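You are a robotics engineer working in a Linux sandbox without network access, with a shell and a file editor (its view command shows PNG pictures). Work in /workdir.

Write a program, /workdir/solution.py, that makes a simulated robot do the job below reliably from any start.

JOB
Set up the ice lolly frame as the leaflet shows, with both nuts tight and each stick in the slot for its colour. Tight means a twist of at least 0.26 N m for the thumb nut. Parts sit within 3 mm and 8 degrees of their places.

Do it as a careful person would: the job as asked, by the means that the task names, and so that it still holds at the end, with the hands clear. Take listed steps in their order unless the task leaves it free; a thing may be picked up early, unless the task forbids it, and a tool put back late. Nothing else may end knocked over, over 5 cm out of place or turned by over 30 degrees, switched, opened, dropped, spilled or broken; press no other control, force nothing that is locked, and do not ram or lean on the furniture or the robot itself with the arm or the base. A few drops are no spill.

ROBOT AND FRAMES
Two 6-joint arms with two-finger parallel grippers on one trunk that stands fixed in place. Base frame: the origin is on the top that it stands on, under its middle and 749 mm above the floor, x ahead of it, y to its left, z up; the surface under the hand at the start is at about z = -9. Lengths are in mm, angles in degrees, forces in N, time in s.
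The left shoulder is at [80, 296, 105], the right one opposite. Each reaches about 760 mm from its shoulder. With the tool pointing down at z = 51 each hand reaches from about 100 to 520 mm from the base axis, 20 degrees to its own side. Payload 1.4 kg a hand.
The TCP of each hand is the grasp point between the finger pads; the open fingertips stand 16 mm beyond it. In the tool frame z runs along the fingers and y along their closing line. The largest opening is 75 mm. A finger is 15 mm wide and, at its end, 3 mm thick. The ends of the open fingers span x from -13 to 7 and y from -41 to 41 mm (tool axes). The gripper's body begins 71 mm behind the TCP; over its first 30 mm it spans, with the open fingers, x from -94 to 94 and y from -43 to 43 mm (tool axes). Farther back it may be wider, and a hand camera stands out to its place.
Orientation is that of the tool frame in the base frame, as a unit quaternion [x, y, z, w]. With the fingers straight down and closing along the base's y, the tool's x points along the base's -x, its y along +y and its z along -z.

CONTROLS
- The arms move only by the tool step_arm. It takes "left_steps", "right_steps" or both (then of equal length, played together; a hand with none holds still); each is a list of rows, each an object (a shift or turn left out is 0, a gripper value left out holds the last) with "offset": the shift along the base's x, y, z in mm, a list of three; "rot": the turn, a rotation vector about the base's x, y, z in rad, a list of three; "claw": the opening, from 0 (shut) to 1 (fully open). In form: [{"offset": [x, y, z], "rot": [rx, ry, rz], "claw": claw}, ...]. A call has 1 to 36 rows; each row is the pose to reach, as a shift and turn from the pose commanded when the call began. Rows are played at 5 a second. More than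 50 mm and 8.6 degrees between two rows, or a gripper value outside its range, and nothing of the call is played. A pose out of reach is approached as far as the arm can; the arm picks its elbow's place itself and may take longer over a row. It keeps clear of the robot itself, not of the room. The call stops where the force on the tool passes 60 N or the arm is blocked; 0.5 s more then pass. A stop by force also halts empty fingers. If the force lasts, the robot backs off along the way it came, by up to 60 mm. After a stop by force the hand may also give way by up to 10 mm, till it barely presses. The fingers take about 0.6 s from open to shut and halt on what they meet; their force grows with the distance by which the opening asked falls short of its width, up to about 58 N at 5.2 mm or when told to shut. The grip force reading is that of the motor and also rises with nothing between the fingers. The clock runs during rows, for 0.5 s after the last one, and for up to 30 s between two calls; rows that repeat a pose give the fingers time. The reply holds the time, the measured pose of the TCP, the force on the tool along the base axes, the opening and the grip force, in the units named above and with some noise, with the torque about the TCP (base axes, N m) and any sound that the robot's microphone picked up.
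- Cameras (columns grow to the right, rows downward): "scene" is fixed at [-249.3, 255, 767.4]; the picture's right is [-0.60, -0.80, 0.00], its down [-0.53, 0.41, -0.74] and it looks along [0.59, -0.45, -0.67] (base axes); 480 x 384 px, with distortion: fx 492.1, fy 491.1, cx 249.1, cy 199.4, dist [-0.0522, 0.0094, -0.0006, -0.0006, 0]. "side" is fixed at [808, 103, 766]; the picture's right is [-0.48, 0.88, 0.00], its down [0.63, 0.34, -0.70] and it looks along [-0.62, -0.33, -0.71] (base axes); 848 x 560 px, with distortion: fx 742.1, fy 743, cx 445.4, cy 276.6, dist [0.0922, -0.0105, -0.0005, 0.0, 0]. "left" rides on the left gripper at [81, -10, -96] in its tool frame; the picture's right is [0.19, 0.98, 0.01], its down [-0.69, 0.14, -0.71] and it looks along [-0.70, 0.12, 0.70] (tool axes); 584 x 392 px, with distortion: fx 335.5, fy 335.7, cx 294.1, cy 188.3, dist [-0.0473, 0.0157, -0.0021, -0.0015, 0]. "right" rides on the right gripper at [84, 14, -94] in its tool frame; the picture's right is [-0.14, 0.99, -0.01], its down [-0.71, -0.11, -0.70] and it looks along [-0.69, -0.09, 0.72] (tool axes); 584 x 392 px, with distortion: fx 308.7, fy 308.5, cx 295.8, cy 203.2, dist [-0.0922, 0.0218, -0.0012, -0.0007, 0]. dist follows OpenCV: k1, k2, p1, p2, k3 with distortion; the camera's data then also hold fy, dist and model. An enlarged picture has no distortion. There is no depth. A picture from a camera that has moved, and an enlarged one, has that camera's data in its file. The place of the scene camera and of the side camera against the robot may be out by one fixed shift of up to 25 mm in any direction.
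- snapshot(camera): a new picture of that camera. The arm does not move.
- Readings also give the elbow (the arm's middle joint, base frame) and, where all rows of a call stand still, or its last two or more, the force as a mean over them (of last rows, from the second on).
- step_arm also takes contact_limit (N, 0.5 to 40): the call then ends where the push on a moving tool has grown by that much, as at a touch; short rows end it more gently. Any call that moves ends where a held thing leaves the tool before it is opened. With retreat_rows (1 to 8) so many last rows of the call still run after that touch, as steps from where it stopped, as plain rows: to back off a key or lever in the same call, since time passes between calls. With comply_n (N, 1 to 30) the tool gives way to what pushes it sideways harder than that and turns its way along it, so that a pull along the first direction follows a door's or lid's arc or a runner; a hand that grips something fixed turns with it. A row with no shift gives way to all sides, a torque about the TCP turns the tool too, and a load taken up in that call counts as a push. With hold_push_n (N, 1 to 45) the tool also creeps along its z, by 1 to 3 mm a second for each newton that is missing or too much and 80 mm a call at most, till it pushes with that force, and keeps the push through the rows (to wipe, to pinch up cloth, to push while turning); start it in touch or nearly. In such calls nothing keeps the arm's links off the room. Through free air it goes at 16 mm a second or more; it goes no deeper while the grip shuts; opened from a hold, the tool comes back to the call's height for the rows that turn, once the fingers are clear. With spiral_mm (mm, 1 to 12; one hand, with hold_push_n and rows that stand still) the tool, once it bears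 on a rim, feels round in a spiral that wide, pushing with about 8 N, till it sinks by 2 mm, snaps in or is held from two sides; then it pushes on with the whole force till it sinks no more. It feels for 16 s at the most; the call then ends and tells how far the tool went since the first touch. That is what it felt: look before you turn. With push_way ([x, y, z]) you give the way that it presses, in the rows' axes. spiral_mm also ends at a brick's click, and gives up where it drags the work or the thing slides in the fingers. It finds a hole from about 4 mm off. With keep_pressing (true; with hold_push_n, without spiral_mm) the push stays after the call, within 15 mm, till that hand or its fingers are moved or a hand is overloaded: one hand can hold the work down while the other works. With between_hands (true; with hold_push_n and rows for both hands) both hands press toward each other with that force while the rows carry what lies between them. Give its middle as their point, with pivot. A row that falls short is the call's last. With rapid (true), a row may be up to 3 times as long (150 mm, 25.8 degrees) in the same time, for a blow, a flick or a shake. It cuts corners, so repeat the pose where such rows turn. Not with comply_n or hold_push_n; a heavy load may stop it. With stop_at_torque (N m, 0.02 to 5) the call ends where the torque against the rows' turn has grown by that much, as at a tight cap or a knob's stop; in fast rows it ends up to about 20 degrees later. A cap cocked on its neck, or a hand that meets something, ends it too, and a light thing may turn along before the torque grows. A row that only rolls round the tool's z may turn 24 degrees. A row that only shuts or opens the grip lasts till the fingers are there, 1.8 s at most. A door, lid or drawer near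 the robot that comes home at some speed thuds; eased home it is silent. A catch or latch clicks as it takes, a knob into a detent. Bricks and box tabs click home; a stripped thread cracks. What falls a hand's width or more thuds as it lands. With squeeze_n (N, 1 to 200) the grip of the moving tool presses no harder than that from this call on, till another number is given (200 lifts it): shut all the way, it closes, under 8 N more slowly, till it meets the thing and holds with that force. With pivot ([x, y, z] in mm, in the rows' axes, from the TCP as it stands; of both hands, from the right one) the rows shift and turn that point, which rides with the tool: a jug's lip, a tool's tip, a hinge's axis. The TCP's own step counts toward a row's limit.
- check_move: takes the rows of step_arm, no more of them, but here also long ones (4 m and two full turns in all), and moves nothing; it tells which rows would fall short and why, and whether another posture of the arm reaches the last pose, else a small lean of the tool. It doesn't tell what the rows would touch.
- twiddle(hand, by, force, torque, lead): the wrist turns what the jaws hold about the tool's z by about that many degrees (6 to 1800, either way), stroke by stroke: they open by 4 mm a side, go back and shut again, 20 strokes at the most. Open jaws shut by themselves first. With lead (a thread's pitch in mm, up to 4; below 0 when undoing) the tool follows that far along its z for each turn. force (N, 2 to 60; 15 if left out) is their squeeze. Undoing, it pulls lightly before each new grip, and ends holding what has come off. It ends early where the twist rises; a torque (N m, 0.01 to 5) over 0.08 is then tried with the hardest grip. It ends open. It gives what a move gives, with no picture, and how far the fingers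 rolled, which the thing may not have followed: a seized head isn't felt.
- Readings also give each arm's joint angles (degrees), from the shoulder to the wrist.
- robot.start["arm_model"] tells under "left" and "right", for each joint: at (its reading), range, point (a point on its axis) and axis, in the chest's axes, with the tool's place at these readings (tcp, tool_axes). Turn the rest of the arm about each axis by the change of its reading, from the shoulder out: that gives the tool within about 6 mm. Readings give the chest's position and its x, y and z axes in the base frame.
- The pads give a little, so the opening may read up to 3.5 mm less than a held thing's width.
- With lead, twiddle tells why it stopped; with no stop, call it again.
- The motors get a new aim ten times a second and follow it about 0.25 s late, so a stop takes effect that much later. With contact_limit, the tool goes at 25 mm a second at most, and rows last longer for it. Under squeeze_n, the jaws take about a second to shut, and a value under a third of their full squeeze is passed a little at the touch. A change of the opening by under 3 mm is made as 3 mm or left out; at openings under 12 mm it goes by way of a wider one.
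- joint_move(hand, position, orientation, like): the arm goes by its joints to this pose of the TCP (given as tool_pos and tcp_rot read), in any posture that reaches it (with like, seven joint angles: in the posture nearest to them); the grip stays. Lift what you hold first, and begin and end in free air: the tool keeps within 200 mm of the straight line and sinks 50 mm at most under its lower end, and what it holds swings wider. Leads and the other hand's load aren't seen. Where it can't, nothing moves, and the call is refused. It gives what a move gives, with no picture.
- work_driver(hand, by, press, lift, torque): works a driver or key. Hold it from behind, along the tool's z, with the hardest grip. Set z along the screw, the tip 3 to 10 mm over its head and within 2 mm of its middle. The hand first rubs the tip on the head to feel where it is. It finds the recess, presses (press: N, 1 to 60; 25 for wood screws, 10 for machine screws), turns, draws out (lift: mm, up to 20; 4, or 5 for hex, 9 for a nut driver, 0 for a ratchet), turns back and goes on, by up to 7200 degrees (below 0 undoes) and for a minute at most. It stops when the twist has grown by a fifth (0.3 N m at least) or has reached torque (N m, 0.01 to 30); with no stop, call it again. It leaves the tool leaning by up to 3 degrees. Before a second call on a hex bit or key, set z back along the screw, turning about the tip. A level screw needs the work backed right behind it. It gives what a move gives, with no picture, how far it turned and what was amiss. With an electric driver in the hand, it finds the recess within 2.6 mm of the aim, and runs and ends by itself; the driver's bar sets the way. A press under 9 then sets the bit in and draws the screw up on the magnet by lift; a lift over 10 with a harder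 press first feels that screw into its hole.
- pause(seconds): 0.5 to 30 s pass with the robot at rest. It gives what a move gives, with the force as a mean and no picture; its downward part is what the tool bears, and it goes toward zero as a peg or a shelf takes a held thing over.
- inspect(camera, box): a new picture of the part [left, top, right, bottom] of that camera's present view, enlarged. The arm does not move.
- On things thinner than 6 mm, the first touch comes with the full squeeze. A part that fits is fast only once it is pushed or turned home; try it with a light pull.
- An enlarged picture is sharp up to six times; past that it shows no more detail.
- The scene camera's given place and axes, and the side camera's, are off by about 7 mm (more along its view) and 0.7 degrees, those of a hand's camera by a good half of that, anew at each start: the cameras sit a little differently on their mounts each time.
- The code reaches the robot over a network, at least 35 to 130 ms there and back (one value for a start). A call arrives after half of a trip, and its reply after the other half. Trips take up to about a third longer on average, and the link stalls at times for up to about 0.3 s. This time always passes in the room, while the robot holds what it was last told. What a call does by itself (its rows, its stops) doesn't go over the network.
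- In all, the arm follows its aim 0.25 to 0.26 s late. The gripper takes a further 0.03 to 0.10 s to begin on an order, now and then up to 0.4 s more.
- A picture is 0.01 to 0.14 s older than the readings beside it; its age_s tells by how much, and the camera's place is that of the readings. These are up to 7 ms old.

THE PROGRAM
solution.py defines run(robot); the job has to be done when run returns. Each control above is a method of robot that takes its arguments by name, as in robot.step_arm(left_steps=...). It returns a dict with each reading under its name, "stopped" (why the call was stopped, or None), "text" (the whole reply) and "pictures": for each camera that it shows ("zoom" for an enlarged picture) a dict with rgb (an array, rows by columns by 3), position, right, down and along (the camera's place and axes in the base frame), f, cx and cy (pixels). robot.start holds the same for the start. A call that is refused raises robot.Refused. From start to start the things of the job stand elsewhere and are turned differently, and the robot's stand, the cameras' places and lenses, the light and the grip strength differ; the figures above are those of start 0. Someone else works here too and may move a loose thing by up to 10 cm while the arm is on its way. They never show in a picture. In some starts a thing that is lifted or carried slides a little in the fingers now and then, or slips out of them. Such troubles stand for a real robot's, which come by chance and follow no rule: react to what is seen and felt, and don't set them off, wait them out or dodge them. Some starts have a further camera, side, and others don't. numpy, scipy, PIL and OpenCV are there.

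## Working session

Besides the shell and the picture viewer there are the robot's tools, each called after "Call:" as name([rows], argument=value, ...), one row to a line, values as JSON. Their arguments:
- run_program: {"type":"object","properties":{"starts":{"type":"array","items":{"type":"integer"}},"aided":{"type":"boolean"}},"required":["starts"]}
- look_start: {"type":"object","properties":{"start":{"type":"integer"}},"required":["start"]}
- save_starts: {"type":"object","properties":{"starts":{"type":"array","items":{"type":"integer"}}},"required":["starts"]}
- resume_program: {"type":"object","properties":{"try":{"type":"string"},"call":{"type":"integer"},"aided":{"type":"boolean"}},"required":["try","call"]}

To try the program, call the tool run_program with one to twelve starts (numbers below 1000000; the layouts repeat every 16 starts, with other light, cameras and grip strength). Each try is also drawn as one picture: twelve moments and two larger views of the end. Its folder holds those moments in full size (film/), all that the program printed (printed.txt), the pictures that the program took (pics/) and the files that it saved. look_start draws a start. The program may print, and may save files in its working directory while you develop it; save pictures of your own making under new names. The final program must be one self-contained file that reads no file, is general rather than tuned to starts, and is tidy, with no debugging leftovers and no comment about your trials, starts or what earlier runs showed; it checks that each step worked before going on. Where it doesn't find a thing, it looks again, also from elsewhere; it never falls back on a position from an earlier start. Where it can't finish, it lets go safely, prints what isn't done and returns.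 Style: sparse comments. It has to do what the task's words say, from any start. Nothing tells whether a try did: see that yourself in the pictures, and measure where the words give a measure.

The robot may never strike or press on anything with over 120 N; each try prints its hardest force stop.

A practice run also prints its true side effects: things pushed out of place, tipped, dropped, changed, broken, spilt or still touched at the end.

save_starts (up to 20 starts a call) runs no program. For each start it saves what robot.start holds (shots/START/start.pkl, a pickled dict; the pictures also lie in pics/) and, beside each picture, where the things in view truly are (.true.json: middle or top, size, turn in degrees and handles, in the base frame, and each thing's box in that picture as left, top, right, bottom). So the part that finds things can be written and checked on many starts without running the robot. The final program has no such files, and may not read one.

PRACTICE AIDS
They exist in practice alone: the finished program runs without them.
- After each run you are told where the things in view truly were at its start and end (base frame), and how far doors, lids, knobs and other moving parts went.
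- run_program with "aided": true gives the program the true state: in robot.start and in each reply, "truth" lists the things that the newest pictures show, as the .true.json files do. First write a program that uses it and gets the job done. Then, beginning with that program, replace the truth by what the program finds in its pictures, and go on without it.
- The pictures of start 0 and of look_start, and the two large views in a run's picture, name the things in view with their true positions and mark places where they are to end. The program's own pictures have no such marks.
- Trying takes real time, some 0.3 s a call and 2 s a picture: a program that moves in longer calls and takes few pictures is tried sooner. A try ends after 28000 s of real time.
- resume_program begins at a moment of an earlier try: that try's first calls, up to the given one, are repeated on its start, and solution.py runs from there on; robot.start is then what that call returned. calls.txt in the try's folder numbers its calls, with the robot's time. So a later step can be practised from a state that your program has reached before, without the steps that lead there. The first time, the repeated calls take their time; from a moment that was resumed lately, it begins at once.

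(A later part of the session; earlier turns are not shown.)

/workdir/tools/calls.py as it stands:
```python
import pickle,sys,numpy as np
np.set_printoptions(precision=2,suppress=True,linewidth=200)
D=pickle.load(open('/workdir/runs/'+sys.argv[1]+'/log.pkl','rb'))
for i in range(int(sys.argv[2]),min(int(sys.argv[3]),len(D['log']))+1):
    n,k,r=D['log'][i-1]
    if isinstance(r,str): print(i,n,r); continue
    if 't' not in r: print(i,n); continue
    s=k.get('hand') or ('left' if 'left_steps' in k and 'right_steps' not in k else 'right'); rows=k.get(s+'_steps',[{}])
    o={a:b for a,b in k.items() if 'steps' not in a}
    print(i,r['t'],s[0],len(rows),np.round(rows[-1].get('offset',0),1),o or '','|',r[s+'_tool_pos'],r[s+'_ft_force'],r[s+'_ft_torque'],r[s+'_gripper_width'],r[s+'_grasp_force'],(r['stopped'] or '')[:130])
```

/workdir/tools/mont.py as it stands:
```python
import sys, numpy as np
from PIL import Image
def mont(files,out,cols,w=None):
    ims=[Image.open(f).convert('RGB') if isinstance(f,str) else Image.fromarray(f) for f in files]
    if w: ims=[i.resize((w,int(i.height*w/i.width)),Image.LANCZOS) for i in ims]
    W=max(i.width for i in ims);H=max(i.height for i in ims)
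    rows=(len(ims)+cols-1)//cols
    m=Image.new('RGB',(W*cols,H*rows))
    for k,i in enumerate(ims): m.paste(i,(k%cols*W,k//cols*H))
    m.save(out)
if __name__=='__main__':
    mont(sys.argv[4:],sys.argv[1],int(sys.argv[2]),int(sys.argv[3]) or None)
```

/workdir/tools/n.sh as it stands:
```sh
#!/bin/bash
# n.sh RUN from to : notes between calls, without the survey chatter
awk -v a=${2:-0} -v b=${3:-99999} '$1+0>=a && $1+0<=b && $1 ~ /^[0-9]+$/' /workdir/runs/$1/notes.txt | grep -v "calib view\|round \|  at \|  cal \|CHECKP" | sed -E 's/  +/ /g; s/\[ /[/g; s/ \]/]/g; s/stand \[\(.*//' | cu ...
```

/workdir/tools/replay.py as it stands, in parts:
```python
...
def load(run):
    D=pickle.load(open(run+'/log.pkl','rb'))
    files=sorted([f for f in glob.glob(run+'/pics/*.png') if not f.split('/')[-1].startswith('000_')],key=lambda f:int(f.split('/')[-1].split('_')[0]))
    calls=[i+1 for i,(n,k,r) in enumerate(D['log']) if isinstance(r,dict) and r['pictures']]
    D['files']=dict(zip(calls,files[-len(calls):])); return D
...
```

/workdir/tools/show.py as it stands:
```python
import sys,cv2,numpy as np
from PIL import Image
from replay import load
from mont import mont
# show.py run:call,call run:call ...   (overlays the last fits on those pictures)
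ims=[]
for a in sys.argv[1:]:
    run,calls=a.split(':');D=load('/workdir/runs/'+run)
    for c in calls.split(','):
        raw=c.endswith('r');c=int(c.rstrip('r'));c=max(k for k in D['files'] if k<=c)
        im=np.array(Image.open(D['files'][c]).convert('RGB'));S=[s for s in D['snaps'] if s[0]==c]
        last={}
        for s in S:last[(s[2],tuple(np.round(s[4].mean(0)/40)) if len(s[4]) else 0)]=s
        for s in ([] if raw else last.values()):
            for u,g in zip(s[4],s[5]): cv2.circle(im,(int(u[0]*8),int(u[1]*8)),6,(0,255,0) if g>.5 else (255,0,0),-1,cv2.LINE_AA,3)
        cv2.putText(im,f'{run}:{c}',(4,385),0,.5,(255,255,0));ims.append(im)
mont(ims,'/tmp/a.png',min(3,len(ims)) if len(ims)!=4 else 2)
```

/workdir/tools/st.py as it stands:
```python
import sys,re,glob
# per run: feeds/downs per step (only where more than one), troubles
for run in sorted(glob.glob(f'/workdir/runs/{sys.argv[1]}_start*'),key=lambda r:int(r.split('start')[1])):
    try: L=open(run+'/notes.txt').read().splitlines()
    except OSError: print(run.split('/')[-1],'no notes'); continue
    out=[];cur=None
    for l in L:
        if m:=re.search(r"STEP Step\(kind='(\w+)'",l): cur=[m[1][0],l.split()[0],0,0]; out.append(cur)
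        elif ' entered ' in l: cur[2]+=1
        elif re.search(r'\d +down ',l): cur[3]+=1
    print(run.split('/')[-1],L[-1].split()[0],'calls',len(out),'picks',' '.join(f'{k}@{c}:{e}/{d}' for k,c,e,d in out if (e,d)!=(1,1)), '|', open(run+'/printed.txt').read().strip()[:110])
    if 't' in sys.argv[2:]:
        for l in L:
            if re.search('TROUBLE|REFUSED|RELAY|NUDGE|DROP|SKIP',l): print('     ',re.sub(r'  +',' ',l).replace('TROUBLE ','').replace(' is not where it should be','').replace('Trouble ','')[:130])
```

Call:
run_program(starts=[57,34,100,101,102,103,104,106,107,110], aided=true)

```text
start 57: the program ran to its end; ended at 1165 s after 724 calls; force stops 0; side effects: none; picture: runs/027_start57/film.png
truly, at the start (base frame, mm): mould stand middle [335.0, -181.0, 48.0], turned -81.0 degrees; mould rack middle [244.0, -174.0, -2.0], turned -79.0 degrees; slotted cover middle [420.0, -159.0, -2.0], turned -82.0 degrees; lolly mould middle [204.0, 14.0, 30.0], turned -87.0 degrees; red stick middle [240.0, -389.0, 47.0], turned -90.0 degrees; lolly mould middle [111.0, -45.0, 30.0], turned -94.0 degrees; green stick middle [305.0, -389.0, 47.0], turned -90.0 degrees; lolly mould middle [292.0, 19.0, 30.0], turned -73.0 degrees; yellow stick middle [369.0, -390.0, 47.0], turned -90.0 degrees; lolly mould middle [246.0, 113.0, 30.0], turned -73.0 degrees; yellow stick middle [402.0, -390.0, 47.0], turned -90.0 degrees; lolly mould middle [414.0, 51.0, 30.0], turned -110.0 degrees; green stick middle [337.0, -389.0, 47.0], turned -90.0 degrees; lolly mould middle [311.0, 110.0, 30.0], turned -77.0 degrees; red stick middle [272.0, -389.0, 47.0], turned -90.0 degrees; thumb nut middle [160.0, -398.0, 1.0], turned -51.0 degrees
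truly, at the end (base frame, mm): mould stand middle [335.0, -181.0, 48.0], turned -82.0 degrees; mould rack middle [334.0, -181.0, 59.0], turned -82.0 degrees; slotted cover middle [335.0, -181.0, 85.0], turned -82.0 degrees; lolly mould middle [343.0, -241.0, 44.0], turned -86.0 degrees; red stick middle [320.0, -83.0, 78.0], turned -81.0 degrees; lolly mould middle [349.0, -280.0, 44.0], turned -96.0 degrees; green stick middle [325.0, -122.0, 78.0], turned -81.0 degrees; lolly mould middle [336.0, -201.0, 44.0], turned -80.0 degrees; yellow stick middle [338.0, -201.0, 78.0], turned -81.0 degrees; lolly mould middle [331.0, -162.0, 44.0], turned -74.0 degrees; yellow stick middle [332.0, -161.0, 78.0], turned -81.0 degrees; lolly mould middle [320.0, -82.0, 44.0], turned -103.0 degrees; green stick middle [343.0, -241.0, 78.0], turned -81.0 degrees; lolly mould middle [326.0, -122.0, 44.0], turned -76.0 degrees; red stick middle [350.0, -280.0, 78.0], turned -81.0 degrees; thumb nut middle [355.0, -316.0, 97.0], turned -7.0 degrees
The frame is set up.

start 34: the program ran to its end; ended at 1210 s after 714 calls; force stops 0; side effects: none; picture: runs/027_start34/film.png
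truly, at the start (base frame, mm): mould stand middle [353.0, -184.0, 59.0], turned -85.0 degrees; mould rack middle [215.0, -189.0, 5.0], turned -75.0 degrees; slotted cover middle [442.0, -134.0, 5.0], turned -82.0 degrees; lolly mould middle [194.0, 17.0, 40.0], turned -78.0 degrees; green stick middle [322.0, -409.0, 58.0], turned -84.0 degrees; lolly mould middle [151.0, 81.0, 40.0], turned -85.0 degrees; yellow stick middle [390.0, -402.0, 58.0], turned -84.0 degrees; lolly mould middle [282.0, 22.0, 40.0], turned -96.0 degrees; red stick middle [252.0, -416.0, 58.0], turned -84.0 degrees; lolly mould middle [210.0, 114.0, 40.0], turned -73.0 degrees; red stick middle [285.0, -412.0, 58.0], turned -84.0 degrees; lolly mould middle [350.0, 44.0, 40.0], turned -88.0 degrees; yellow stick middle [428.0, -399.0, 58.0], turned -84.0 degrees; lolly mould middle [318.0, 113.0, 40.0], turned -81.0 degrees; green stick middle [355.0, -406.0, 58.0], turned -84.0 degrees; thumb nut middle [219.0, -489.0, 8.0], turned -82.0 degrees
truly, at the end (base frame, mm): mould stand middle [354.0, -187.0, 59.0], turned -87.0 degrees; mould rack middle [354.0, -188.0, 71.0], turned -87.0 degrees; slotted cover middle [354.0, -187.0, 99.0], turned -87.0 degrees; lolly mould middle [359.0, -297.0, 54.0], turned -79.0 degrees; green stick middle [349.0, -79.0, 92.0], turned -87.0 degrees; lolly mould middle [356.0, -254.0, 54.0], turned -89.0 degrees; yellow stick middle [351.0, -123.0, 92.0], turned -87.0 degrees; lolly mould middle [354.0, -210.0, 54.0], turned -107.0 degrees; red stick middle [355.0, -210.0, 92.0], turned -87.0 degrees; lolly mould middle [352.0, -167.0, 54.0], turned -74.0 degrees; red stick middle [353.0, -166.0, 92.0], turned -87.0 degrees; lolly mould middle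 [351.0, -123.0, 54.0], turned -90.0 degrees; yellow stick middle [357.0, -252.0, 92.0], turned -87.0 degrees; lolly mould middle [348.0, -80.0, 54.0], turned -83.0 degrees; green stick middle [359.0, -296.0, 92.0], turned -87.0 degrees; thumb nut middle [347.0, -39.0, 113.0], turned -159.0 degrees
The frame is set up.

start 100: the program ran to its end; ended at 1265 s after 717 calls; force stops 0; side effects: none; picture: runs/027_start100/film.png
truly, at the start (base frame, mm): mould stand middle [286.0, -254.0, 53.0], turned -101.0 degrees; mould rack middle [182.0, -247.0, 3.0], turned -111.0 degrees; slotted cover middle [367.0, -284.0, 3.0], turned -100.0 degrees; lolly mould middle [135.0, -48.0, 35.0], turned -112.0 degrees; red stick middle [122.0, -442.0, 52.0], turned -100.0 degrees; lolly mould middle [160.0, 26.0, 35.0], turned -100.0 degrees; yellow stick middle [251.0, -464.0, 52.0], turned -100.0 degrees; lolly mould middle [230.0, -47.0, 35.0], turned -126.0 degrees; green stick middle [187.0, -453.0, 52.0], turned -100.0 degrees; lolly mould middle [255.0, 28.0, 35.0], turned -136.0 degrees; green stick middle [219.0, -459.0, 52.0], turned -100.0 degrees; lolly mould middle [410.0, -59.0, 35.0], turned -131.0 degrees; yellow stick middle [284.0, -470.0, 52.0], turned -100.0 degrees; lolly mould middle [328.0, -1.0, 35.0], turned -92.0 degrees; red stick middle [154.0, -447.0, 52.0], turned -100.0 degrees; thumb nut middle [33.0, -515.0, 6.0], turned -102.0 degrees
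truly, at the end (base frame, mm): mould stand middle [285.0, -255.0, 53.0], turned -101.0 degrees; mould rack middle [284.0, -255.0, 65.0], turned -101.0 degrees; slotted cover middle [285.0, -255.0, 91.0], turned -101.0 degrees; lolly mould middle [265.0, -354.0, 49.0], turned -117.0 degrees; red stick middle [266.0, -355.0, 84.0], turned -100.0 degrees; lolly mould middle [279.0, -275.0, 49.0], turned -102.0 degrees; yellow stick middle [273.0, -315.0, 84.0], turned -100.0 degrees; lolly mould middle [272.0, -315.0, 49.0], turned -125.0 degrees; green stick middle [288.0, -236.0, 84.0], turned -100.0 degrees; lolly mould middle [287.0, -235.0, 49.0], turned -139.0 degrees; green stick middle [282.0, -276.0, 84.0], turned -101.0 degrees; lolly mould middle [303.0, -156.0, 49.0], turned -136.0 degrees; yellow stick middle [296.0, -196.0, 84.0], turned -101.0 degrees; lolly mould middle [295.0, -196.0, 49.0], turned -95.0 degrees; red stick middle [304.0, -156.0, 84.0], turned -101.0 degrees; thumb nut middle [311.0, -119.0, 103.0], turned -78.0 degrees
The frame is set up.

start 101: the program ran to its end; ended at 1199 s after 705 calls; force stops 0; side effects: none; picture: runs/027_start101/film.png
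truly, at the start (base frame, mm): mould stand middle [307.0, -234.0, 50.0], turned -93.0 degrees; mould rack middle [198.0, -228.0, -2.0], turned -82.0 degrees; slotted cover middle [420.0, -188.0, -2.0], turned -91.0 degrees; lolly mould middle [207.0, -26.0, 31.0], turned -92.0 degrees; red stick middle [222.0, -444.0, 49.0], turned -90.0 degrees; lolly mould middle [323.0, 113.0, 31.0], turned -101.0 degrees; green stick middle [291.0, -444.0, 49.0], turned -90.0 degrees; lolly mould middle [267.0, -18.0, 31.0], turned -71.0 degrees; yellow stick middle [358.0, -443.0, 49.0], turned -90.0 degrees; lolly mould middle [186.0, 58.0, 31.0], turned -93.0 degrees; yellow stick middle [394.0, -443.0, 49.0], turned -90.0 degrees; lolly mould middle [333.0, -21.0, 31.0], turned -90.0 degrees; green stick middle [325.0, -443.0, 49.0], turned -90.0 degrees; lolly mould middle [460.0, 58.0, 31.0], turned -72.0 degrees; red stick middle [254.0, -444.0, 49.0], turned -90.0 degrees; thumb nut middle [232.0, -565.0, 1.0], turned -92.0 degrees
truly, at the end (base frame, mm): mould stand middle [307.0, -235.0, 50.0], turned -93.0 degrees; mould rack middle [306.0, -234.0, 62.0], turned -93.0 degrees; slotted cover middle [308.0, -234.0, 89.0], turned -93.0 degrees; lolly mould middle [301.0, -340.0, 45.0], turned -89.0 degrees; red stick middle [302.0, -340.0, 82.0], turned -92.0 degrees; lolly mould middle [309.0, -171.0, 46.0], turned -107.0 degrees; green stick middle [310.0, -170.0, 82.0], turned -91.0 degrees; lolly mould middle [305.0, -255.0, 45.0], turned -59.0 degrees; yellow stick middle [306.0, -255.0, 82.0], turned -93.0 degrees; lolly mould middle [303.0, -297.0, 45.0], turned -97.0 degrees; yellow stick middle [308.0, -213.0, 82.0], turned -93.0 degrees; lolly mould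 middle [306.0, -213.0, 45.0], turned -88.0 degrees; green stick middle [304.0, -298.0, 82.0], turned -93.0 degrees; lolly mould middle [311.0, -128.0, 46.0], turned -59.0 degrees; red stick middle [312.0, -128.0, 82.0], turned -93.0 degrees; thumb nut middle [314.0, -90.0, 103.0], turned 88.0 degrees
The frame is set up.

start 102: the program ran to its end; ended at 1195 s after 741 calls; force stops 0; side effects: none; picture: runs/027_start102/film.png
truly, at the start (base frame, mm): mould stand middle [315.0, -207.0, 53.0], turned -87.0 degrees; mould rack middle [209.0, -203.0, -1.0], turned -94.0 degrees; slotted cover middle [401.0, -211.0, -1.0], turned -91.0 degrees; lolly mould middle [120.0, -33.0, 33.0], turned -109.0 degrees; yellow stick middle [317.0, -425.0, 51.0], turned -93.0 degrees; lolly mould middle [113.0, 37.0, 33.0], turned -120.0 degrees; green stick middle [248.0, -421.0, 51.0], turned -93.0 degrees; lolly mould middle [251.0, -1.0, 33.0], turned -112.0 degrees; red stick middle [178.0, -418.0, 51.0], turned -93.0 degrees; lolly mould middle [234.0, 68.0, 33.0], turned -103.0 degrees; red stick middle [213.0, -420.0, 51.0], turned -93.0 degrees; lolly mould middle [400.0, 26.0, 33.0], turned -101.0 degrees; green stick middle [282.0, -423.0, 51.0], turned -93.0 degrees; lolly mould middle [318.0, 102.0, 33.0], turned -115.0 degrees; yellow stick middle [352.0, -427.0, 51.0], turned -93.0 degrees; thumb nut middle [116.0, -485.0, 2.0], turned -80.0 degrees
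truly, at the end (base frame, mm): mould stand middle [315.0, -207.0, 53.0], turned -87.0 degrees; mould rack middle [314.0, -207.0, 65.0], turned -87.0 degrees; slotted cover middle [315.0, -206.0, 92.0], turned -87.0 degrees; lolly mould middle [319.0, -313.0, 48.0], turned -114.0 degrees; yellow stick middle [320.0, -313.0, 85.0], turned -88.0 degrees; lolly mould middle [315.0, -227.0, 48.0], turned -132.0 degrees; green stick middle [312.0, -142.0, 85.0], turned -87.0 degrees; lolly mould middle [317.0, -270.0, 48.0], turned -124.0 degrees; red stick middle [316.0, -227.0, 85.0], turned -87.0 degrees; lolly mould middle [313.0, -185.0, 48.0], turned -108.0 degrees; red stick middle [314.0, -185.0, 85.0], turned -88.0 degrees; lolly mould middle [309.0, -100.0, 48.0], turned -106.0 degrees; green stick middle [318.0, -270.0, 85.0], turned -87.0 degrees; lolly mould middle [312.0, -142.0, 48.0], turned -116.0 degrees; yellow stick middle [310.0, -100.0, 85.0], turned -87.0 degrees; thumb nut middle [308.0, -61.0, 105.0], turned -73.0 degrees
The frame is set up.

start 103: the program ran to its end; ended at 1315 s after 788 calls; force stops 0; side effects: none; picture: runs/027_start103/film.png
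truly, at the start (base frame, mm): mould stand middle [356.0, -208.0, 54.0], turned -87.0 degrees; mould rack middle [223.0, -219.0, -1.0], turned -89.0 degrees; slotted cover middle [448.0, -129.0, -1.0], turned -84.0 degrees; lolly mould middle [217.0, 0.0, 34.0], turned -80.0 degrees; red stick middle [260.0, -430.0, 53.0], turned -84.0 degrees; lolly mould middle [292.0, 138.0, 34.0], turned -103.0 degrees; green stick middle [332.0, -422.0, 53.0], turned -84.0 degrees; lolly mould middle [296.0, 6.0, 34.0], turned -90.0 degrees; yellow stick middle [404.0, -414.0, 53.0], turned -84.0 degrees; lolly mould middle [271.0, 64.0, 34.0], turned -81.0 degrees; yellow stick middle [440.0, -411.0, 53.0], turned -84.0 degrees; lolly mould middle [360.0, 4.0, 34.0], turned -80.0 degrees; green stick middle [368.0, -418.0, 53.0], turned -84.0 degrees; lolly mould middle [332.0, 74.0, 34.0], turned -98.0 degrees; red stick middle [296.0, -426.0, 53.0], turned -84.0 degrees; thumb nut middle [270.0, -540.0, 2.0], turned -84.0 degrees
truly, at the end (base frame, mm): mould stand middle [356.0, -208.0, 54.0], turned -87.0 degrees; mould rack middle [355.0, -208.0, 67.0], turned -87.0 degrees; slotted cover middle [356.0, -208.0, 95.0], turned -87.0 degrees; lolly mould middle [360.0, -320.0, 49.0], turned -78.0 degrees; red stick middle [351.0, -97.0, 88.0], turned -87.0 degrees; lolly mould middle [349.0, -98.0, 49.0], turned -109.0 degrees; green stick middle [353.0, -142.0, 88.0], turned -87.0 degrees; lolly mould middle [358.0, -275.0, 49.0], turned -89.0 degrees; yellow stick middle [356.0, -230.0, 88.0], turned -87.0 degrees; lolly mould middle [356.0, -231.0, 49.0], turned -64.0 degrees; yellow stick middle [354.0, -186.0, 88.0], turned -87.0 degrees; lolly mould middle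 [354.0, -186.0, 49.0], turned -93.0 degrees; green stick middle [359.0, -275.0, 88.0], turned -87.0 degrees; lolly mould middle [351.0, -141.0, 49.0], turned -95.0 degrees; red stick middle [362.0, -320.0, 88.0], turned -87.0 degrees; thumb nut middle [348.0, -56.0, 109.0], turned 54.0 degrees
The frame is set up.

start 104: the program ran to its end; ended at 1235 s after 704 calls; force stops 0; side effects: none; picture: runs/027_start104/film.png
truly, at the start (base frame, mm): mould stand middle [318.0, -206.0, 49.0], turned -89.0 degrees; mould rack middle [205.0, -213.0, -4.0], turned -82.0 degrees; slotted cover middle [438.0, -159.0, -4.0], turned -85.0 degrees; lolly mould middle [202.0, -14.0, 30.0], turned -92.0 degrees; red stick middle [282.0, -431.0, 48.0], turned -81.0 degrees; lolly mould middle [103.0, -10.0, 30.0], turned -84.0 degrees; green stick middle [350.0, -420.0, 48.0], turned -81.0 degrees; lolly mould middle [272.0, 4.0, 30.0], turned -83.0 degrees; yellow stick middle [419.0, -410.0, 48.0], turned -81.0 degrees; lolly mould middle [206.0, 63.0, 30.0], turned -94.0 degrees; yellow stick middle [453.0, -405.0, 48.0], turned -81.0 degrees; lolly mould middle [348.0, -6.0, 30.0], turned -87.0 degrees; green stick middle [385.0, -415.0, 48.0], turned -81.0 degrees; lolly mould middle [291.0, 84.0, 30.0], turned -72.0 degrees; red stick middle [316.0, -426.0, 48.0], turned -81.0 degrees; thumb nut middle [244.0, -513.0, -1.0], turned -95.0 degrees
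truly, at the end (base frame, mm): mould stand middle [317.0, -207.0, 49.0], turned -89.0 degrees; mould rack middle [317.0, -207.0, 61.0], turned -89.0 degrees; slotted cover middle [318.0, -207.0, 89.0], turned -89.0 degrees; lolly mould middle [319.0, -315.0, 44.0], turned -89.0 degrees; red stick middle [315.0, -100.0, 82.0], turned -88.0 degrees; lolly mould middle [317.0, -272.0, 44.0], turned -76.0 degrees; green stick middle [316.0, -142.0, 82.0], turned -88.0 degrees; lolly mould middle [316.0, -229.0, 44.0], turned -80.0 degrees; yellow stick middle [318.0, -228.0, 82.0], turned -87.0 degrees; lolly mould middle [315.0, -186.0, 44.0], turned -90.0 degrees; yellow stick middle [317.0, -185.0, 82.0], turned -87.0 degrees; lolly mould middle [315.0, -144.0, 44.0], turned -89.0 degrees; green stick middle [318.0, -271.0, 82.0], turned -89.0 degrees; lolly mould middle [313.0, -101.0, 44.0], turned -72.0 degrees; red stick middle [320.0, -313.0, 82.0], turned -88.0 degrees; thumb nut middle [314.0, -61.0, 102.0], turned 86.0 degrees
The frame is set up.

start 106: the program ran to its end; ended at 460 s after 240 calls; force stops 0; side effects: none; picture: runs/027_start106/film.png
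truly, at the start (base frame, mm): mould stand middle [331.0, -194.0, 57.0], turned -87.0 degrees; mould rack middle [229.0, -206.0, 3.0], turned -81.0 degrees; slotted cover middle [428.0, -185.0, 3.0], turned -85.0 degrees; lolly mould middle [217.0, 3.0, 37.0], turned -85.0 degrees; green stick middle [308.0, -417.0, 56.0], turned -89.0 degrees; lolly mould middle [130.0, 39.0, 37.0], turned -87.0 degrees; yellow stick middle [378.0, -416.0, 56.0], turned -89.0 degrees; lolly mould middle [285.0, 22.0, 37.0], turned -83.0 degrees; red stick middle [237.0, -419.0, 56.0], turned -89.0 degrees; lolly mould middle [401.0, 129.0, 37.0], turned -105.0 degrees; red stick middle [272.0, -418.0, 56.0], turned -89.0 degrees; lolly mould middle [412.0, 25.0, 37.0], turned -90.0 degrees; yellow stick middle [413.0, -415.0, 56.0], turned -89.0 degrees; lolly mould middle [246.0, 121.0, 37.0], turned -83.0 degrees; green stick middle [343.0, -416.0, 56.0], turned -89.0 degrees; thumb nut middle [239.0, -509.0, 6.0], turned -82.0 degrees
truly, at the end (base frame, mm): mould stand middle [331.0, -194.0, 57.0], turned -87.0 degrees; mould rack middle [330.0, -195.0, 69.0], turned -87.0 degrees; slotted cover middle [428.0, -185.0, 3.0], turned -85.0 degrees; lolly mould middle [335.0, -304.0, 52.0], turned -84.0 degrees; green stick middle [308.0, -417.0, 56.0], turned -89.0 degrees; lolly mould middle [133.0, 110.0, 14.0], turned -164.0 degrees; yellow stick middle [378.0, -416.0, 56.0], turned -89.0 degrees; lolly mould middle [333.0, -261.0, 52.0], turned -72.0 degrees; red stick middle [237.0, -419.0, 56.0], turned -89.0 degrees; lolly mould middle [475.0, 122.0, 14.0], turned 115.0 degrees; red stick middle [272.0, -418.0, 56.0], turned -89.0 degrees; lolly mould middle [329.0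, -174.0, 52.0], turned -93.0 degrees; yellow stick middle [413.0, -415.0, 56.0], turned -89.0 degrees; lolly mould middle [331.0, -217.0, 52.0], turned -89.0 degrees; green stick middle [343.0, -416.0, 56.0], turned -89.0 degrees; thumb nut middle [239.0, -509.0, 6.0], turned -82.0 degrees
Stopped: the mould cannot be taken up where it lies. Not done: mould (2), cover (1), nut (2), tightening of the nuts (1), stick (6).

start 107: the program ran to its end; ended at 1194 s after 698 calls; force stops 0; side effects: none; picture: runs/027_start107/film.png
truly, at the start (base frame, mm): mould stand middle [329.0, -212.0, 44.0], turned -92.0 degrees; mould rack middle [188.0, -213.0, -5.0], turned -106.0 degrees; slotted cover middle [422.0, -223.0, -5.0], turned -92.0 degrees; lolly mould middle [82.0, -135.0, 26.0], turned -84.0 degrees; red stick middle [70.0, -438.0, 43.0], turned -93.0 degrees; lolly mould middle [163.0, 21.0, 26.0], turned -108.0 degrees; green stick middle [136.0, -442.0, 43.0], turned -93.0 degrees; lolly mould middle [267.0, -24.0, 26.0], turned -114.0 degrees; yellow stick middle [197.0, -446.0, 43.0], turned -93.0 degrees; lolly mould middle [296.0, 61.0, 26.0], turned -89.0 degrees; yellow stick middle [229.0, -447.0, 43.0], turned -93.0 degrees; lolly mould middle [351.0, -20.0, 26.0], turned -100.0 degrees; green stick middle [165.0, -444.0, 43.0], turned -93.0 degrees; lolly mould middle [415.0, -32.0, 26.0], turned -78.0 degrees; red stick middle [102.0, -440.0, 43.0], turned -93.0 degrees; thumb nut middle [165.0, -515.0, -2.0], turned -129.0 degrees
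truly, at the end (base frame, mm): mould stand middle [329.0, -213.0, 44.0], turned -92.0 degrees; mould rack middle [328.0, -212.0, 55.0], turned -92.0 degrees; slotted cover middle [329.0, -213.0, 80.0], turned -92.0 degrees; lolly mould middle [325.0, -310.0, 39.0], turned -88.0 degrees; red stick middle [325.0, -311.0, 73.0], turned -92.0 degrees; lolly mould middle [326.0, -271.0, 39.0], turned -107.0 degrees; green stick middle [327.0, -272.0, 73.0], turned -92.0 degrees; lolly mould middle [327.0, -232.0, 39.0], turned -120.0 degrees; yellow stick middle [328.0, -233.0, 73.0], turned -92.0 degrees; lolly mould middle [330.0, -153.0, 39.0], turned -93.0 degrees; yellow stick middle [330.0, -194.0, 73.0], turned -92.0 degrees; lolly mould middle [329.0, -193.0, 39.0], turned -110.0 degrees; green stick middle [330.0, -155.0, 73.0], turned -92.0 degrees; lolly mould middle [331.0, -114.0, 39.0], turned -77.0 degrees; red stick middle [332.0, -115.0, 73.0], turned -92.0 degrees; thumb nut middle [333.0, -79.0, 92.0], turned -112.0 degrees
The frame is set up.

start 110: the program ran to its end; ended at 1173 s after 695 calls; force stops 0; side effects: none; picture: runs/027_start110/film.png
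truly, at the start (base frame, mm): mould stand middle [315.0, -221.0, 55.0], turned -91.0 degrees; mould rack middle [221.0, -234.0, 1.0], turned -92.0 degrees; slotted cover middle [413.0, -195.0, 1.0], turned -89.0 degrees; lolly mould middle [81.0, -84.0, 36.0], turned -110.0 degrees; green stick middle [286.0, -443.0, 54.0], turned -91.0 degrees; lolly mould middle [163.0, -17.0, 36.0], turned -86.0 degrees; yellow stick middle [354.0, -444.0, 54.0], turned -91.0 degrees; lolly mould middle [225.0, -29.0, 36.0], turned -76.0 degrees; red stick middle [216.0, -442.0, 54.0], turned -91.0 degrees; lolly mould middle [279.0, 60.0, 36.0], turned -93.0 degrees; red stick middle [249.0, -442.0, 54.0], turned -91.0 degrees; lolly mould middle [287.0, -1.0, 36.0], turned -89.0 degrees; yellow stick middle [391.0, -445.0, 54.0], turned -91.0 degrees; lolly mould middle [389.0, 43.0, 36.0], turned -80.0 degrees; green stick middle [321.0, -444.0, 54.0], turned -91.0 degrees; thumb nut middle [121.0, -438.0, 4.0], turned -92.0 degrees
truly, at the end (base frame, mm): mould stand middle [313.0, -222.0, 55.0], turned -91.0 degrees; mould rack middle [313.0, -222.0, 67.0], turned -91.0 degrees; slotted cover middle [314.0, -222.0, 95.0], turned -91.0 degrees; lolly mould middle [311.0, -329.0, 50.0], turned -119.0 degrees; green stick middle [315.0, -114.0, 87.0], turned -85.0 degrees; lolly mould middle [311.0, -286.0, 50.0], turned -91.0 degrees; yellow stick middle [313.0, -288.0, 87.0], turned -91.0 degrees; lolly mould middle [312.0, -244.0, 50.0], turned -76.0 degrees; red stick middle [314.0, -244.0, 87.0], turned -91.0 degrees; lolly mould middle [313.0, -158.0, 50.0], turned -91.0 degrees; red stick middle [314.0, -201.0, 87.0], turned -90.0 degrees; lolly mould middle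 [312.0, -201.0, 50.0], turned -100.0 degrees; yellow stick middle [314.0, -157.0, 87.0], turned -90.0 degrees; lolly mould middle [314.0, -115.0, 50.0], turned -68.0 degrees; green stick middle [312.0, -331.0, 87.0], turned -95.0 degrees; thumb nut middle [316.0, -75.0, 108.0], turned 169.0 degrees
The frame is set up.
```

```bash
cd /workdir; python3 tools/st.py 027 t | cut -c1-200; tools/n.sh 027_start106 90 245 210 | grep -v "settle\|sight mould\|hold\|entered\|attempt\|down \|stand 0" | head -70
```

```text
027_start34 714 calls 16 picks c@208:3/1 | The frame is set up.
      258 Lost the cover
027_start57 724 calls 16 picks s@698:1/2 | The frame is set up.
027_start100 717 calls 16 picks r@50:1/2 c@215:1/2 n@272:1/2 s@634:3/1 | The frame is set up.
027_start101 705 calls 16 picks c@218:1/3 | The frame is set up.
027_start102 741 calls 16 picks c@216:1/3 s@576:4/1 s@616:7/1 | The frame is set up.
      665 the red stick does not go in
027_start103 788 calls 16 picks c@221:2/3 s@569:3/1 s@606:6/1 s@704:6/1 s@754:3/1 | The frame is set up.
027_start104 704 calls 16 picks c@217:1/2 | The frame is set up.
027_start106 240 calls 8 picks m@98:0/0 m@213:0/0 m@237:0/0 | Stopped: the mould cannot be taken up where it lies. Not done: mould (2), cover (1), nut (2), tightening of th
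      107 Lost the mould
      221 Lost the mould
      237 Hopeless the mould cannot be taken up where it lies
027_start107 698 calls 16 picks r@53:1/2 s@595:3/1 | The frame is set up.
027_start110 695 calls 16 picks r@45:3/2 s@612:3/1 | The frame is set up.
98 seated 0.97 [0.13 0.23 -0.14 -0.1 0.26 -0.]
98 TRUE lolly mould [335.0, -303.0, 52.0] -84.00 tilt 0 [12.0, 92.0] off [3.7 2. -2.9] 
98 STEP Step(kind='mould', colour=None, x=np.float64(63.0), z=14, entry=74) [0.0, 0.4, 0.0, 0.33, 0.0, 0.42, 0.0, 0.38, 0.0, 0.35]
98 pick mould right [127.33 37.82 0. -0. 0. -7.9] tilt 20.00
106 shut 32.40 [-0.18 -0.12 -0.32 0. -0.03 0.1] [0.19 0.02 0.52 0.05 0.02 -0.01]
107 stopped right stopped in row 7 (right hand): the held thing left the tool; the commanded pose is now the measured one
107 TROUBLE Lost the mould is not where it should be
120 measured 0.60 [0.92 0.57 -0. 0. -0. -0.38] [0.03 0.03 0.01 0.01 0.01 0.01]
126 seated 0.12 [-0.84 -1.18 -0.41 -0.25 0.41 0.]
126 TRUE lolly mould [335.0, -303.0, 52.0] -84.00 tilt 0 [12.0, 92.0] off [6.6 -39.1 -1.9] 
130 again mould 120 8 []
134 again mould 120 10 [0.65, 0.64, 0.64]
140 close 0.77 [151.9 75.21 12.8 -87.57 46.05 94.96]
140 TRUE lolly mould [133.0, 110.0, 14.0] -164.00 tilt 84 [-14.0, 43.0] off [4.2 0.3 -5.] 
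140 STEP Step(kind='mould', colour=None, x=np.float64(63.0), z=14, entry=74) [0.0, 0.4, 0.04, 0.33, 0.0, 0.0, 0.0, 0.38, 0.04, 0.35]
140 pick mould right [282.83 19.82 0. -0. 0. -8.05] tilt 20.00
148 shut 33.10 [-0.32 -0.2 0.63 0.05 -0.03 -0.06] [0.01 -0.28 0.12 -0.02 0.01 0.]
163 seated 0.94 [0.34 -0.7 0.27 -0.13 0.34 0.]
163 TRUE lolly mould [333.0, -260.0, 52.0] -72.00 tilt 0 [12.0, 92.0] off [3.5 3.1 -2.3] 
163 STEP Step(kind='mould', colour=None, x=np.float64(21.0), z=14, entry=74) [0.0, 0.34, 0.0, 0.0, 0.0, 0.39, 0.0, 0.35]
163 pick mould right [243.61 118.99 0. -0. -0. 5.71] tilt 20.00
171 shut 32.40 [-0.72 -0.18 0.19 -0.32 -0.1 -0.06] [0.28 1.13 1.29 0.02 0.02 0.01]
187 seated 0.94 [0.3 0.35 0.16 -0.14 0.34 -0.]
187 TRUE lolly mould [331.0, -217.0, 52.0] -89.00 tilt 0 [12.0, 92.0] off [3.5 2.6 -2.7] 
187 STEP Step(kind='mould', colour=None, x=np.float64(-21.0), z=14, entry=74) [0.0, 0.34, 0.0, 0.0, 0.0, 0.36]
187 pick mould right [409.08 21.56 -0. 0. 0. 17.46] tilt 30.00
197 shut 33.10 [0.27 0.16 0.28 -0.15 -0.1 -0.05] [0.7 0.26 0.67 0.03 0.03 -0.03]
213 seated 0.95 [0.3 0.87 0.1 -0.19 0.3 -0.]
213 TRUE lolly mould [329.0, -174.0, 52.0] -93.00 tilt 0 [12.0, 92.0] off [3.4 2.4 -2.4] 
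213 STEP Step(kind='mould', colour=None, x=np.float64(-63.0), z=14, entry=74) [0.0, 0.34, 0.0, 0.0]
213 pick mould right [397.96 125.07 0. -0. -0. 8.04] tilt 30.00
221 shut 0.00 [0.25 -0.45 0.79 -0.17 -0.24 -0.08] [0.12 0.47 -0.09 -0.01 -0.01 -0.02]
221 TROUBLE Lost the mould is not where it should be
227 again mould 120 3 []
231 again mould 120 10 [0.62, 0.62, 0.62, 0.62]
237 close 0.82 [435.99 101.41 11.53 -20.34 82.99 16.93]
237 TRUE lolly mould [475.0, 122.0, 14.0] 115.00 tilt 84 [-9.0, 37.0] off [2. 2.4 -3.] 
237 STEP Step(kind='mould', colour=None, x=np.float64(-63.0), z=14, entry=74) [0.0, 0.0, 0.0, 0.0]
237 TROUBLE Hopeless the mould cannot be taken up where it lies
237 Traceback (most recent call last):
240 real 587.49 cpu 119.10
```

View /workdir/runs/027_start106/film.png

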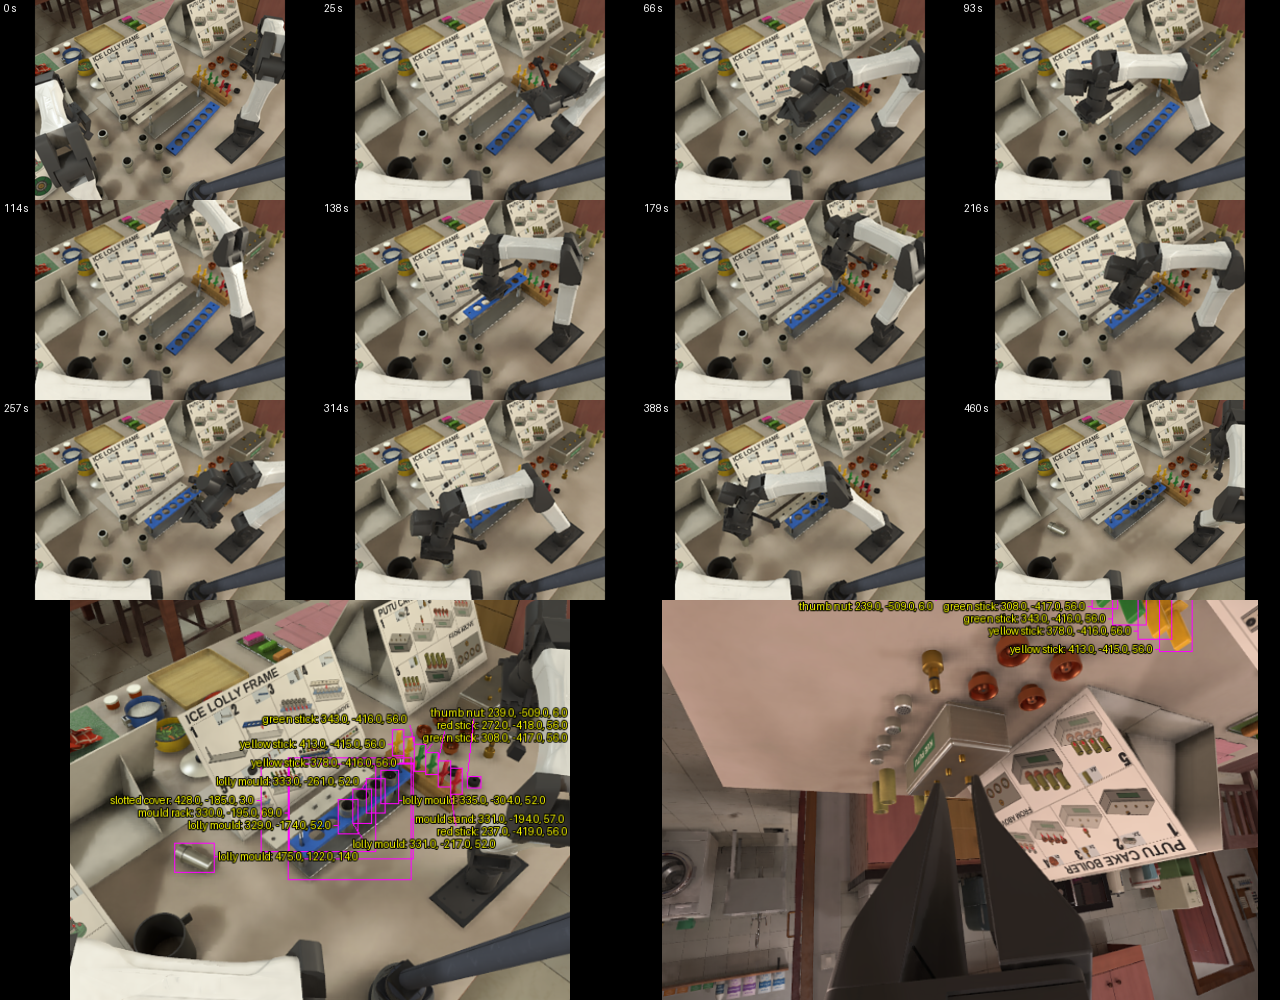

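```bash
cd /workdir && tools/n.sh 027_start106 187 222 210 | grep -v "stand 0\|TRUE"; python3 tools/calls.py 027_start106 103 108; python3 tools/calls.py 027_start106 195 199;  python3 tools/calls.py 027_start106 214 223; python3 - <<'E'
import pickle
D=pickle.load(open('/workdir/runs/027_start106/log.pkl','rb'))
for i in (106,107,108,221,222): print(i,D['log'][i-1][2]['text'][:90],'...',D['log'][i-1][2]['text'][-160:])
E
OMP_NUM_THREADS=1 python3 tools/show.py 027_start106:199,215,217,219 && cp /tmp/a.png /tmp/b.png
```

```text
187 seated 0.94 [0.3 0.35 0.16 -0.14 0.34 -0.]
187 STEP Step(kind='mould', colour=None, x=np.float64(-21.0), z=14, entry=74) [0.0, 0.34, 0.0, 0.0, 0.0, 0.36]
187 pick mould right [409.08 21.56 -0. 0. 0. 17.46] tilt 30.00
189 sight mould 0.92 [0.28 -0.02 -1.94 -0. 0. -0.]
191 sight mould 0.87 [-0.67 -0.1 -0.69 -0. -0. 0.]
193 sight mould 0.89 [0.75 0.38 0.92 0. 0. 0.]
196 settle 3 [-0.84 0. -0.48 -0.87 0.01 -0.47]
197 shut 33.10 [0.27 0.16 0.28 -0.15 -0.1 -0.05] [0.7 0.26 0.67 0.03 0.03 -0.03]
199 hold mould 33.10 [0.88 0.86 0.83] [-0.47 0.11 -0.1 0.25 0.23 0.01] 
201 hold mould 33.10 [0.85 0.82 0.8] [-0.76 0.42 -0.36 0.15 0.18 -0.02] 
203 attempt 0
205 hold mould 33.10 [0.85 0.83 0.81] [-0.55 0.43 -0.35 0.2 0.22 0.03] 
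207 settle 1 [0.2 0.9 0.01 0.2 0.9 0.01]
209 hold mould 33.10 [0.84 0.82 0.81] [-0.4 0.36 -0.07 0.21 0.18 0.03] 
209 entered [-1.09 -0.5 -11.22 -1.09 -0.5 -11.22] [1. 0.7 0.6 0. 0. -0.01]
210 down [0.48 0.28 1.46 0.33 0.05 0.06] [-0.3 0.5 0.6 -0.03 0.04 -0.02]
213 seated 0.95 [0.3 0.87 0.1 -0.19 0.3 -0.]
213 STEP Step(kind='mould', colour=None, x=np.float64(-63.0), z=14, entry=74) [0.0, 0.34, 0.0, 0.0]
213 pick mould right [397.96 125.07 0. -0. -0. 8.04] tilt 30.00
215 sight mould 0.94 [0.75 -1.01 -2.56 -0. 0. 0.]
217 sight mould 0.86 [0.34 0.45 0. 0. 0. -0.]
219 sight mould 0.90 [-0.24 0.18 -0.16 -0. -0. 0.]
220 settle 1 [0.02 0.55 0.43 0.02 0.58 0.38]
221 shut 0.00 [0.25 -0.45 0.79 -0.17 -0.24 -0.08] [0.12 0.47 -0.09 -0.01 -0.01 -0.02]
221 TROUBLE Lost the mould is not where it should be
103 205.7 r 4 [ -0.2  -0.4 -16.5] {'contact_limit': 11} | [122.9, 41.0, 86.5] [-0.1, 0.4, 2.5] [-0.05, 0.03, 0.03] 47.1 0.1 
104 inspect
105 206.9 r 2 [ 0.   0.2 -0.2]  | [122.9, 40.9, 86.6] [-0.1, 0.8, 0.7] [-0.03, 0.0, 0.02] 47.1 0.1 
106 208.7 r 3 [0. 0. 0.] {'squeeze_n': 30} | [123.8, 41.0, 85.9] [-0.5, -0.5, 0.3] [0.05, 0.02, -0.01] 32.4 25.8 
107 210.9 r 7 [ 0.4 -0.2 45. ]  | [123.9, 41.4, 128.8] [-0.3, -0.2, -0.8] [-0.03, 0.02, 0.0] 19.5 0.2 stopped in row 7 (right hand): the held thing left the tool; the commanded pose is now the measured one
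108 212.8 r 7 [ 0.4 -0.2 45. ]  | [123.9, 40.6, 174.5] [1.2, -2.0, -4.0] [0.08, 0.04, 0.08] 0.0 24.3 
195 354.5 r 2 [-0.3  0.  -0.2]  | [410.3, 22.3, 85.5] [-3.0, -1.5, 0.0] [0.01, -0.04, 0.03] 47.1 0.1 
196 355.5 r 2 [-0.3  0.  -0.2]  | [409.8, 22.6, 85.3] [0.0, 0.0, 2.7] [-0.02, -0.02, -0.01] 47.1 0.1 
197 357.6 r 3 [0. 0. 0.] {'squeeze_n': 30} | [409.0, 22.5, 84.6] [0.6, 0.6, -0.1] [0.03, 0.03, -0.03] 33.1 25.1 
198 359.7 r 7 [ 0.1 -0.2 45. ]  | [410.2, 22.1, 130.5] [-2.4, -2.6, -1.9] [0.02, -0.04, -0.02] 33.1 25.7 
199 inspect
214 383.6 r 14 [ 69.2 305.  -18.5]  | [396.5, 127.3, 118.6] [4.4, 6.2, 2.7] [-0.04, 0.06, 0.08] 47.1 0.0 
215 inspect
216 385.1 r 4 [  0.8  -0.8 -16.5] {'contact_limit': 11} | [396.0, 126.5, 102.1] [3.4, 2.8, 0.7] [0.0, 0.03, 0.06] 47.1 0.0 
217 inspect
218 386.7 r 4 [  0.2   0.6 -16.1] {'contact_limit': 11} | [395.9, 126.6, 85.3] [2.4, 3.3, 1.0] [-0.03, 0.05, 0.02] 47.1 0.1 
219 inspect
220 387.9 r 2 [0.1 0.4 0.3]  | [396.8, 126.8, 86.0] [-1.1, -0.6, -0.6] [-0.01, 0.02, 0.05] 47.1 0.0 
221 390.7 r 3 [0. 0. 0.] {'squeeze_n': 30} | [397.3, 127.2, 85.6] [1.4, 0.1, 0.1] [-0.01, -0.01, -0.02] 0.0 45.4 
222 392.1 r 3 [0. 0. 0.] {'squeeze_n': 200} | [397.1, 127.4, 85.5] [-0.1, -0.2, -1.1] [-0.01, -0.03, -0.03] 13.0 0.0 
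223 394.1 r 7 [ 0.1 -0.3 45. ]  | [398.2, 126.6, 133.0] [-2.9, -4.3, -1.8] [0.0, -0.02, 0.0] 13.0 0.1 
106 t: 208.7
left_tool_pos: [182.0, 445.2, 269.6]
left_tcp_rot: [-0.404, 0.864, 0.128, 0.271]
 ... ht joints allow a turn about the tool's z of: [100.0, -140.0]
chest position: [-0.2, 0.2, 104.9]
chest axes: [[1.0, 0.0, 0.0], [0.0, 1.0, 0.0], [0.0, 0.0, 1.0]]
107 t: 210.9
left_tool_pos: [182.0, 445.2, 269.6]
left_tcp_rot: [-0.404, 0.864, 0.128, 0.271]
 ... xes: [[1.0, 0.0, 0.0], [0.0, 1.0, 0.0], [0.0, 0.0, 1.0]]
stopped in row 7 (right hand): the held thing left the tool; the commanded pose is now the measured one
108 t: 212.8
left_tool_pos: [181.9, 445.3, 269.6]
left_tcp_rot: [-0.405, 0.864, 0.128, 0.271]
 ... ht joints allow a turn about the tool's z of: [100.0, -140.0]
chest position: [-0.2, 0.2, 104.9]
chest axes: [[1.0, 0.0, 0.0], [0.0, 1.0, 0.0], [0.0, 0.0, 1.0]]
221 t: 390.7
left_tool_pos: [182.0, 445.3, 269.6]
left_tcp_rot: [-0.405, 0.864, 0.128, 0.271]
 ... ht joints allow a turn about the tool's z of: [120.0, -110.0]
chest position: [-0.2, 0.2, 104.9]
chest axes: [[1.0, 0.0, 0.0], [0.0, 1.0, 0.0], [0.0, 0.0, 1.0]]
222 t: 392.1
left_tool_pos: [181.9, 445.3, 269.6]
left_tcp_rot: [-0.405, 0.864, 0.128, 0.271]
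 ... ht joints allow a turn about the tool's z of: [120.0, -110.0]
chest position: [-0.2, 0.2, 104.9]
chest axes: [[1.0, 0.0, 0.0], [0.0, 1.0, 0.0], [0.0, 0.0, 1.0]]
```

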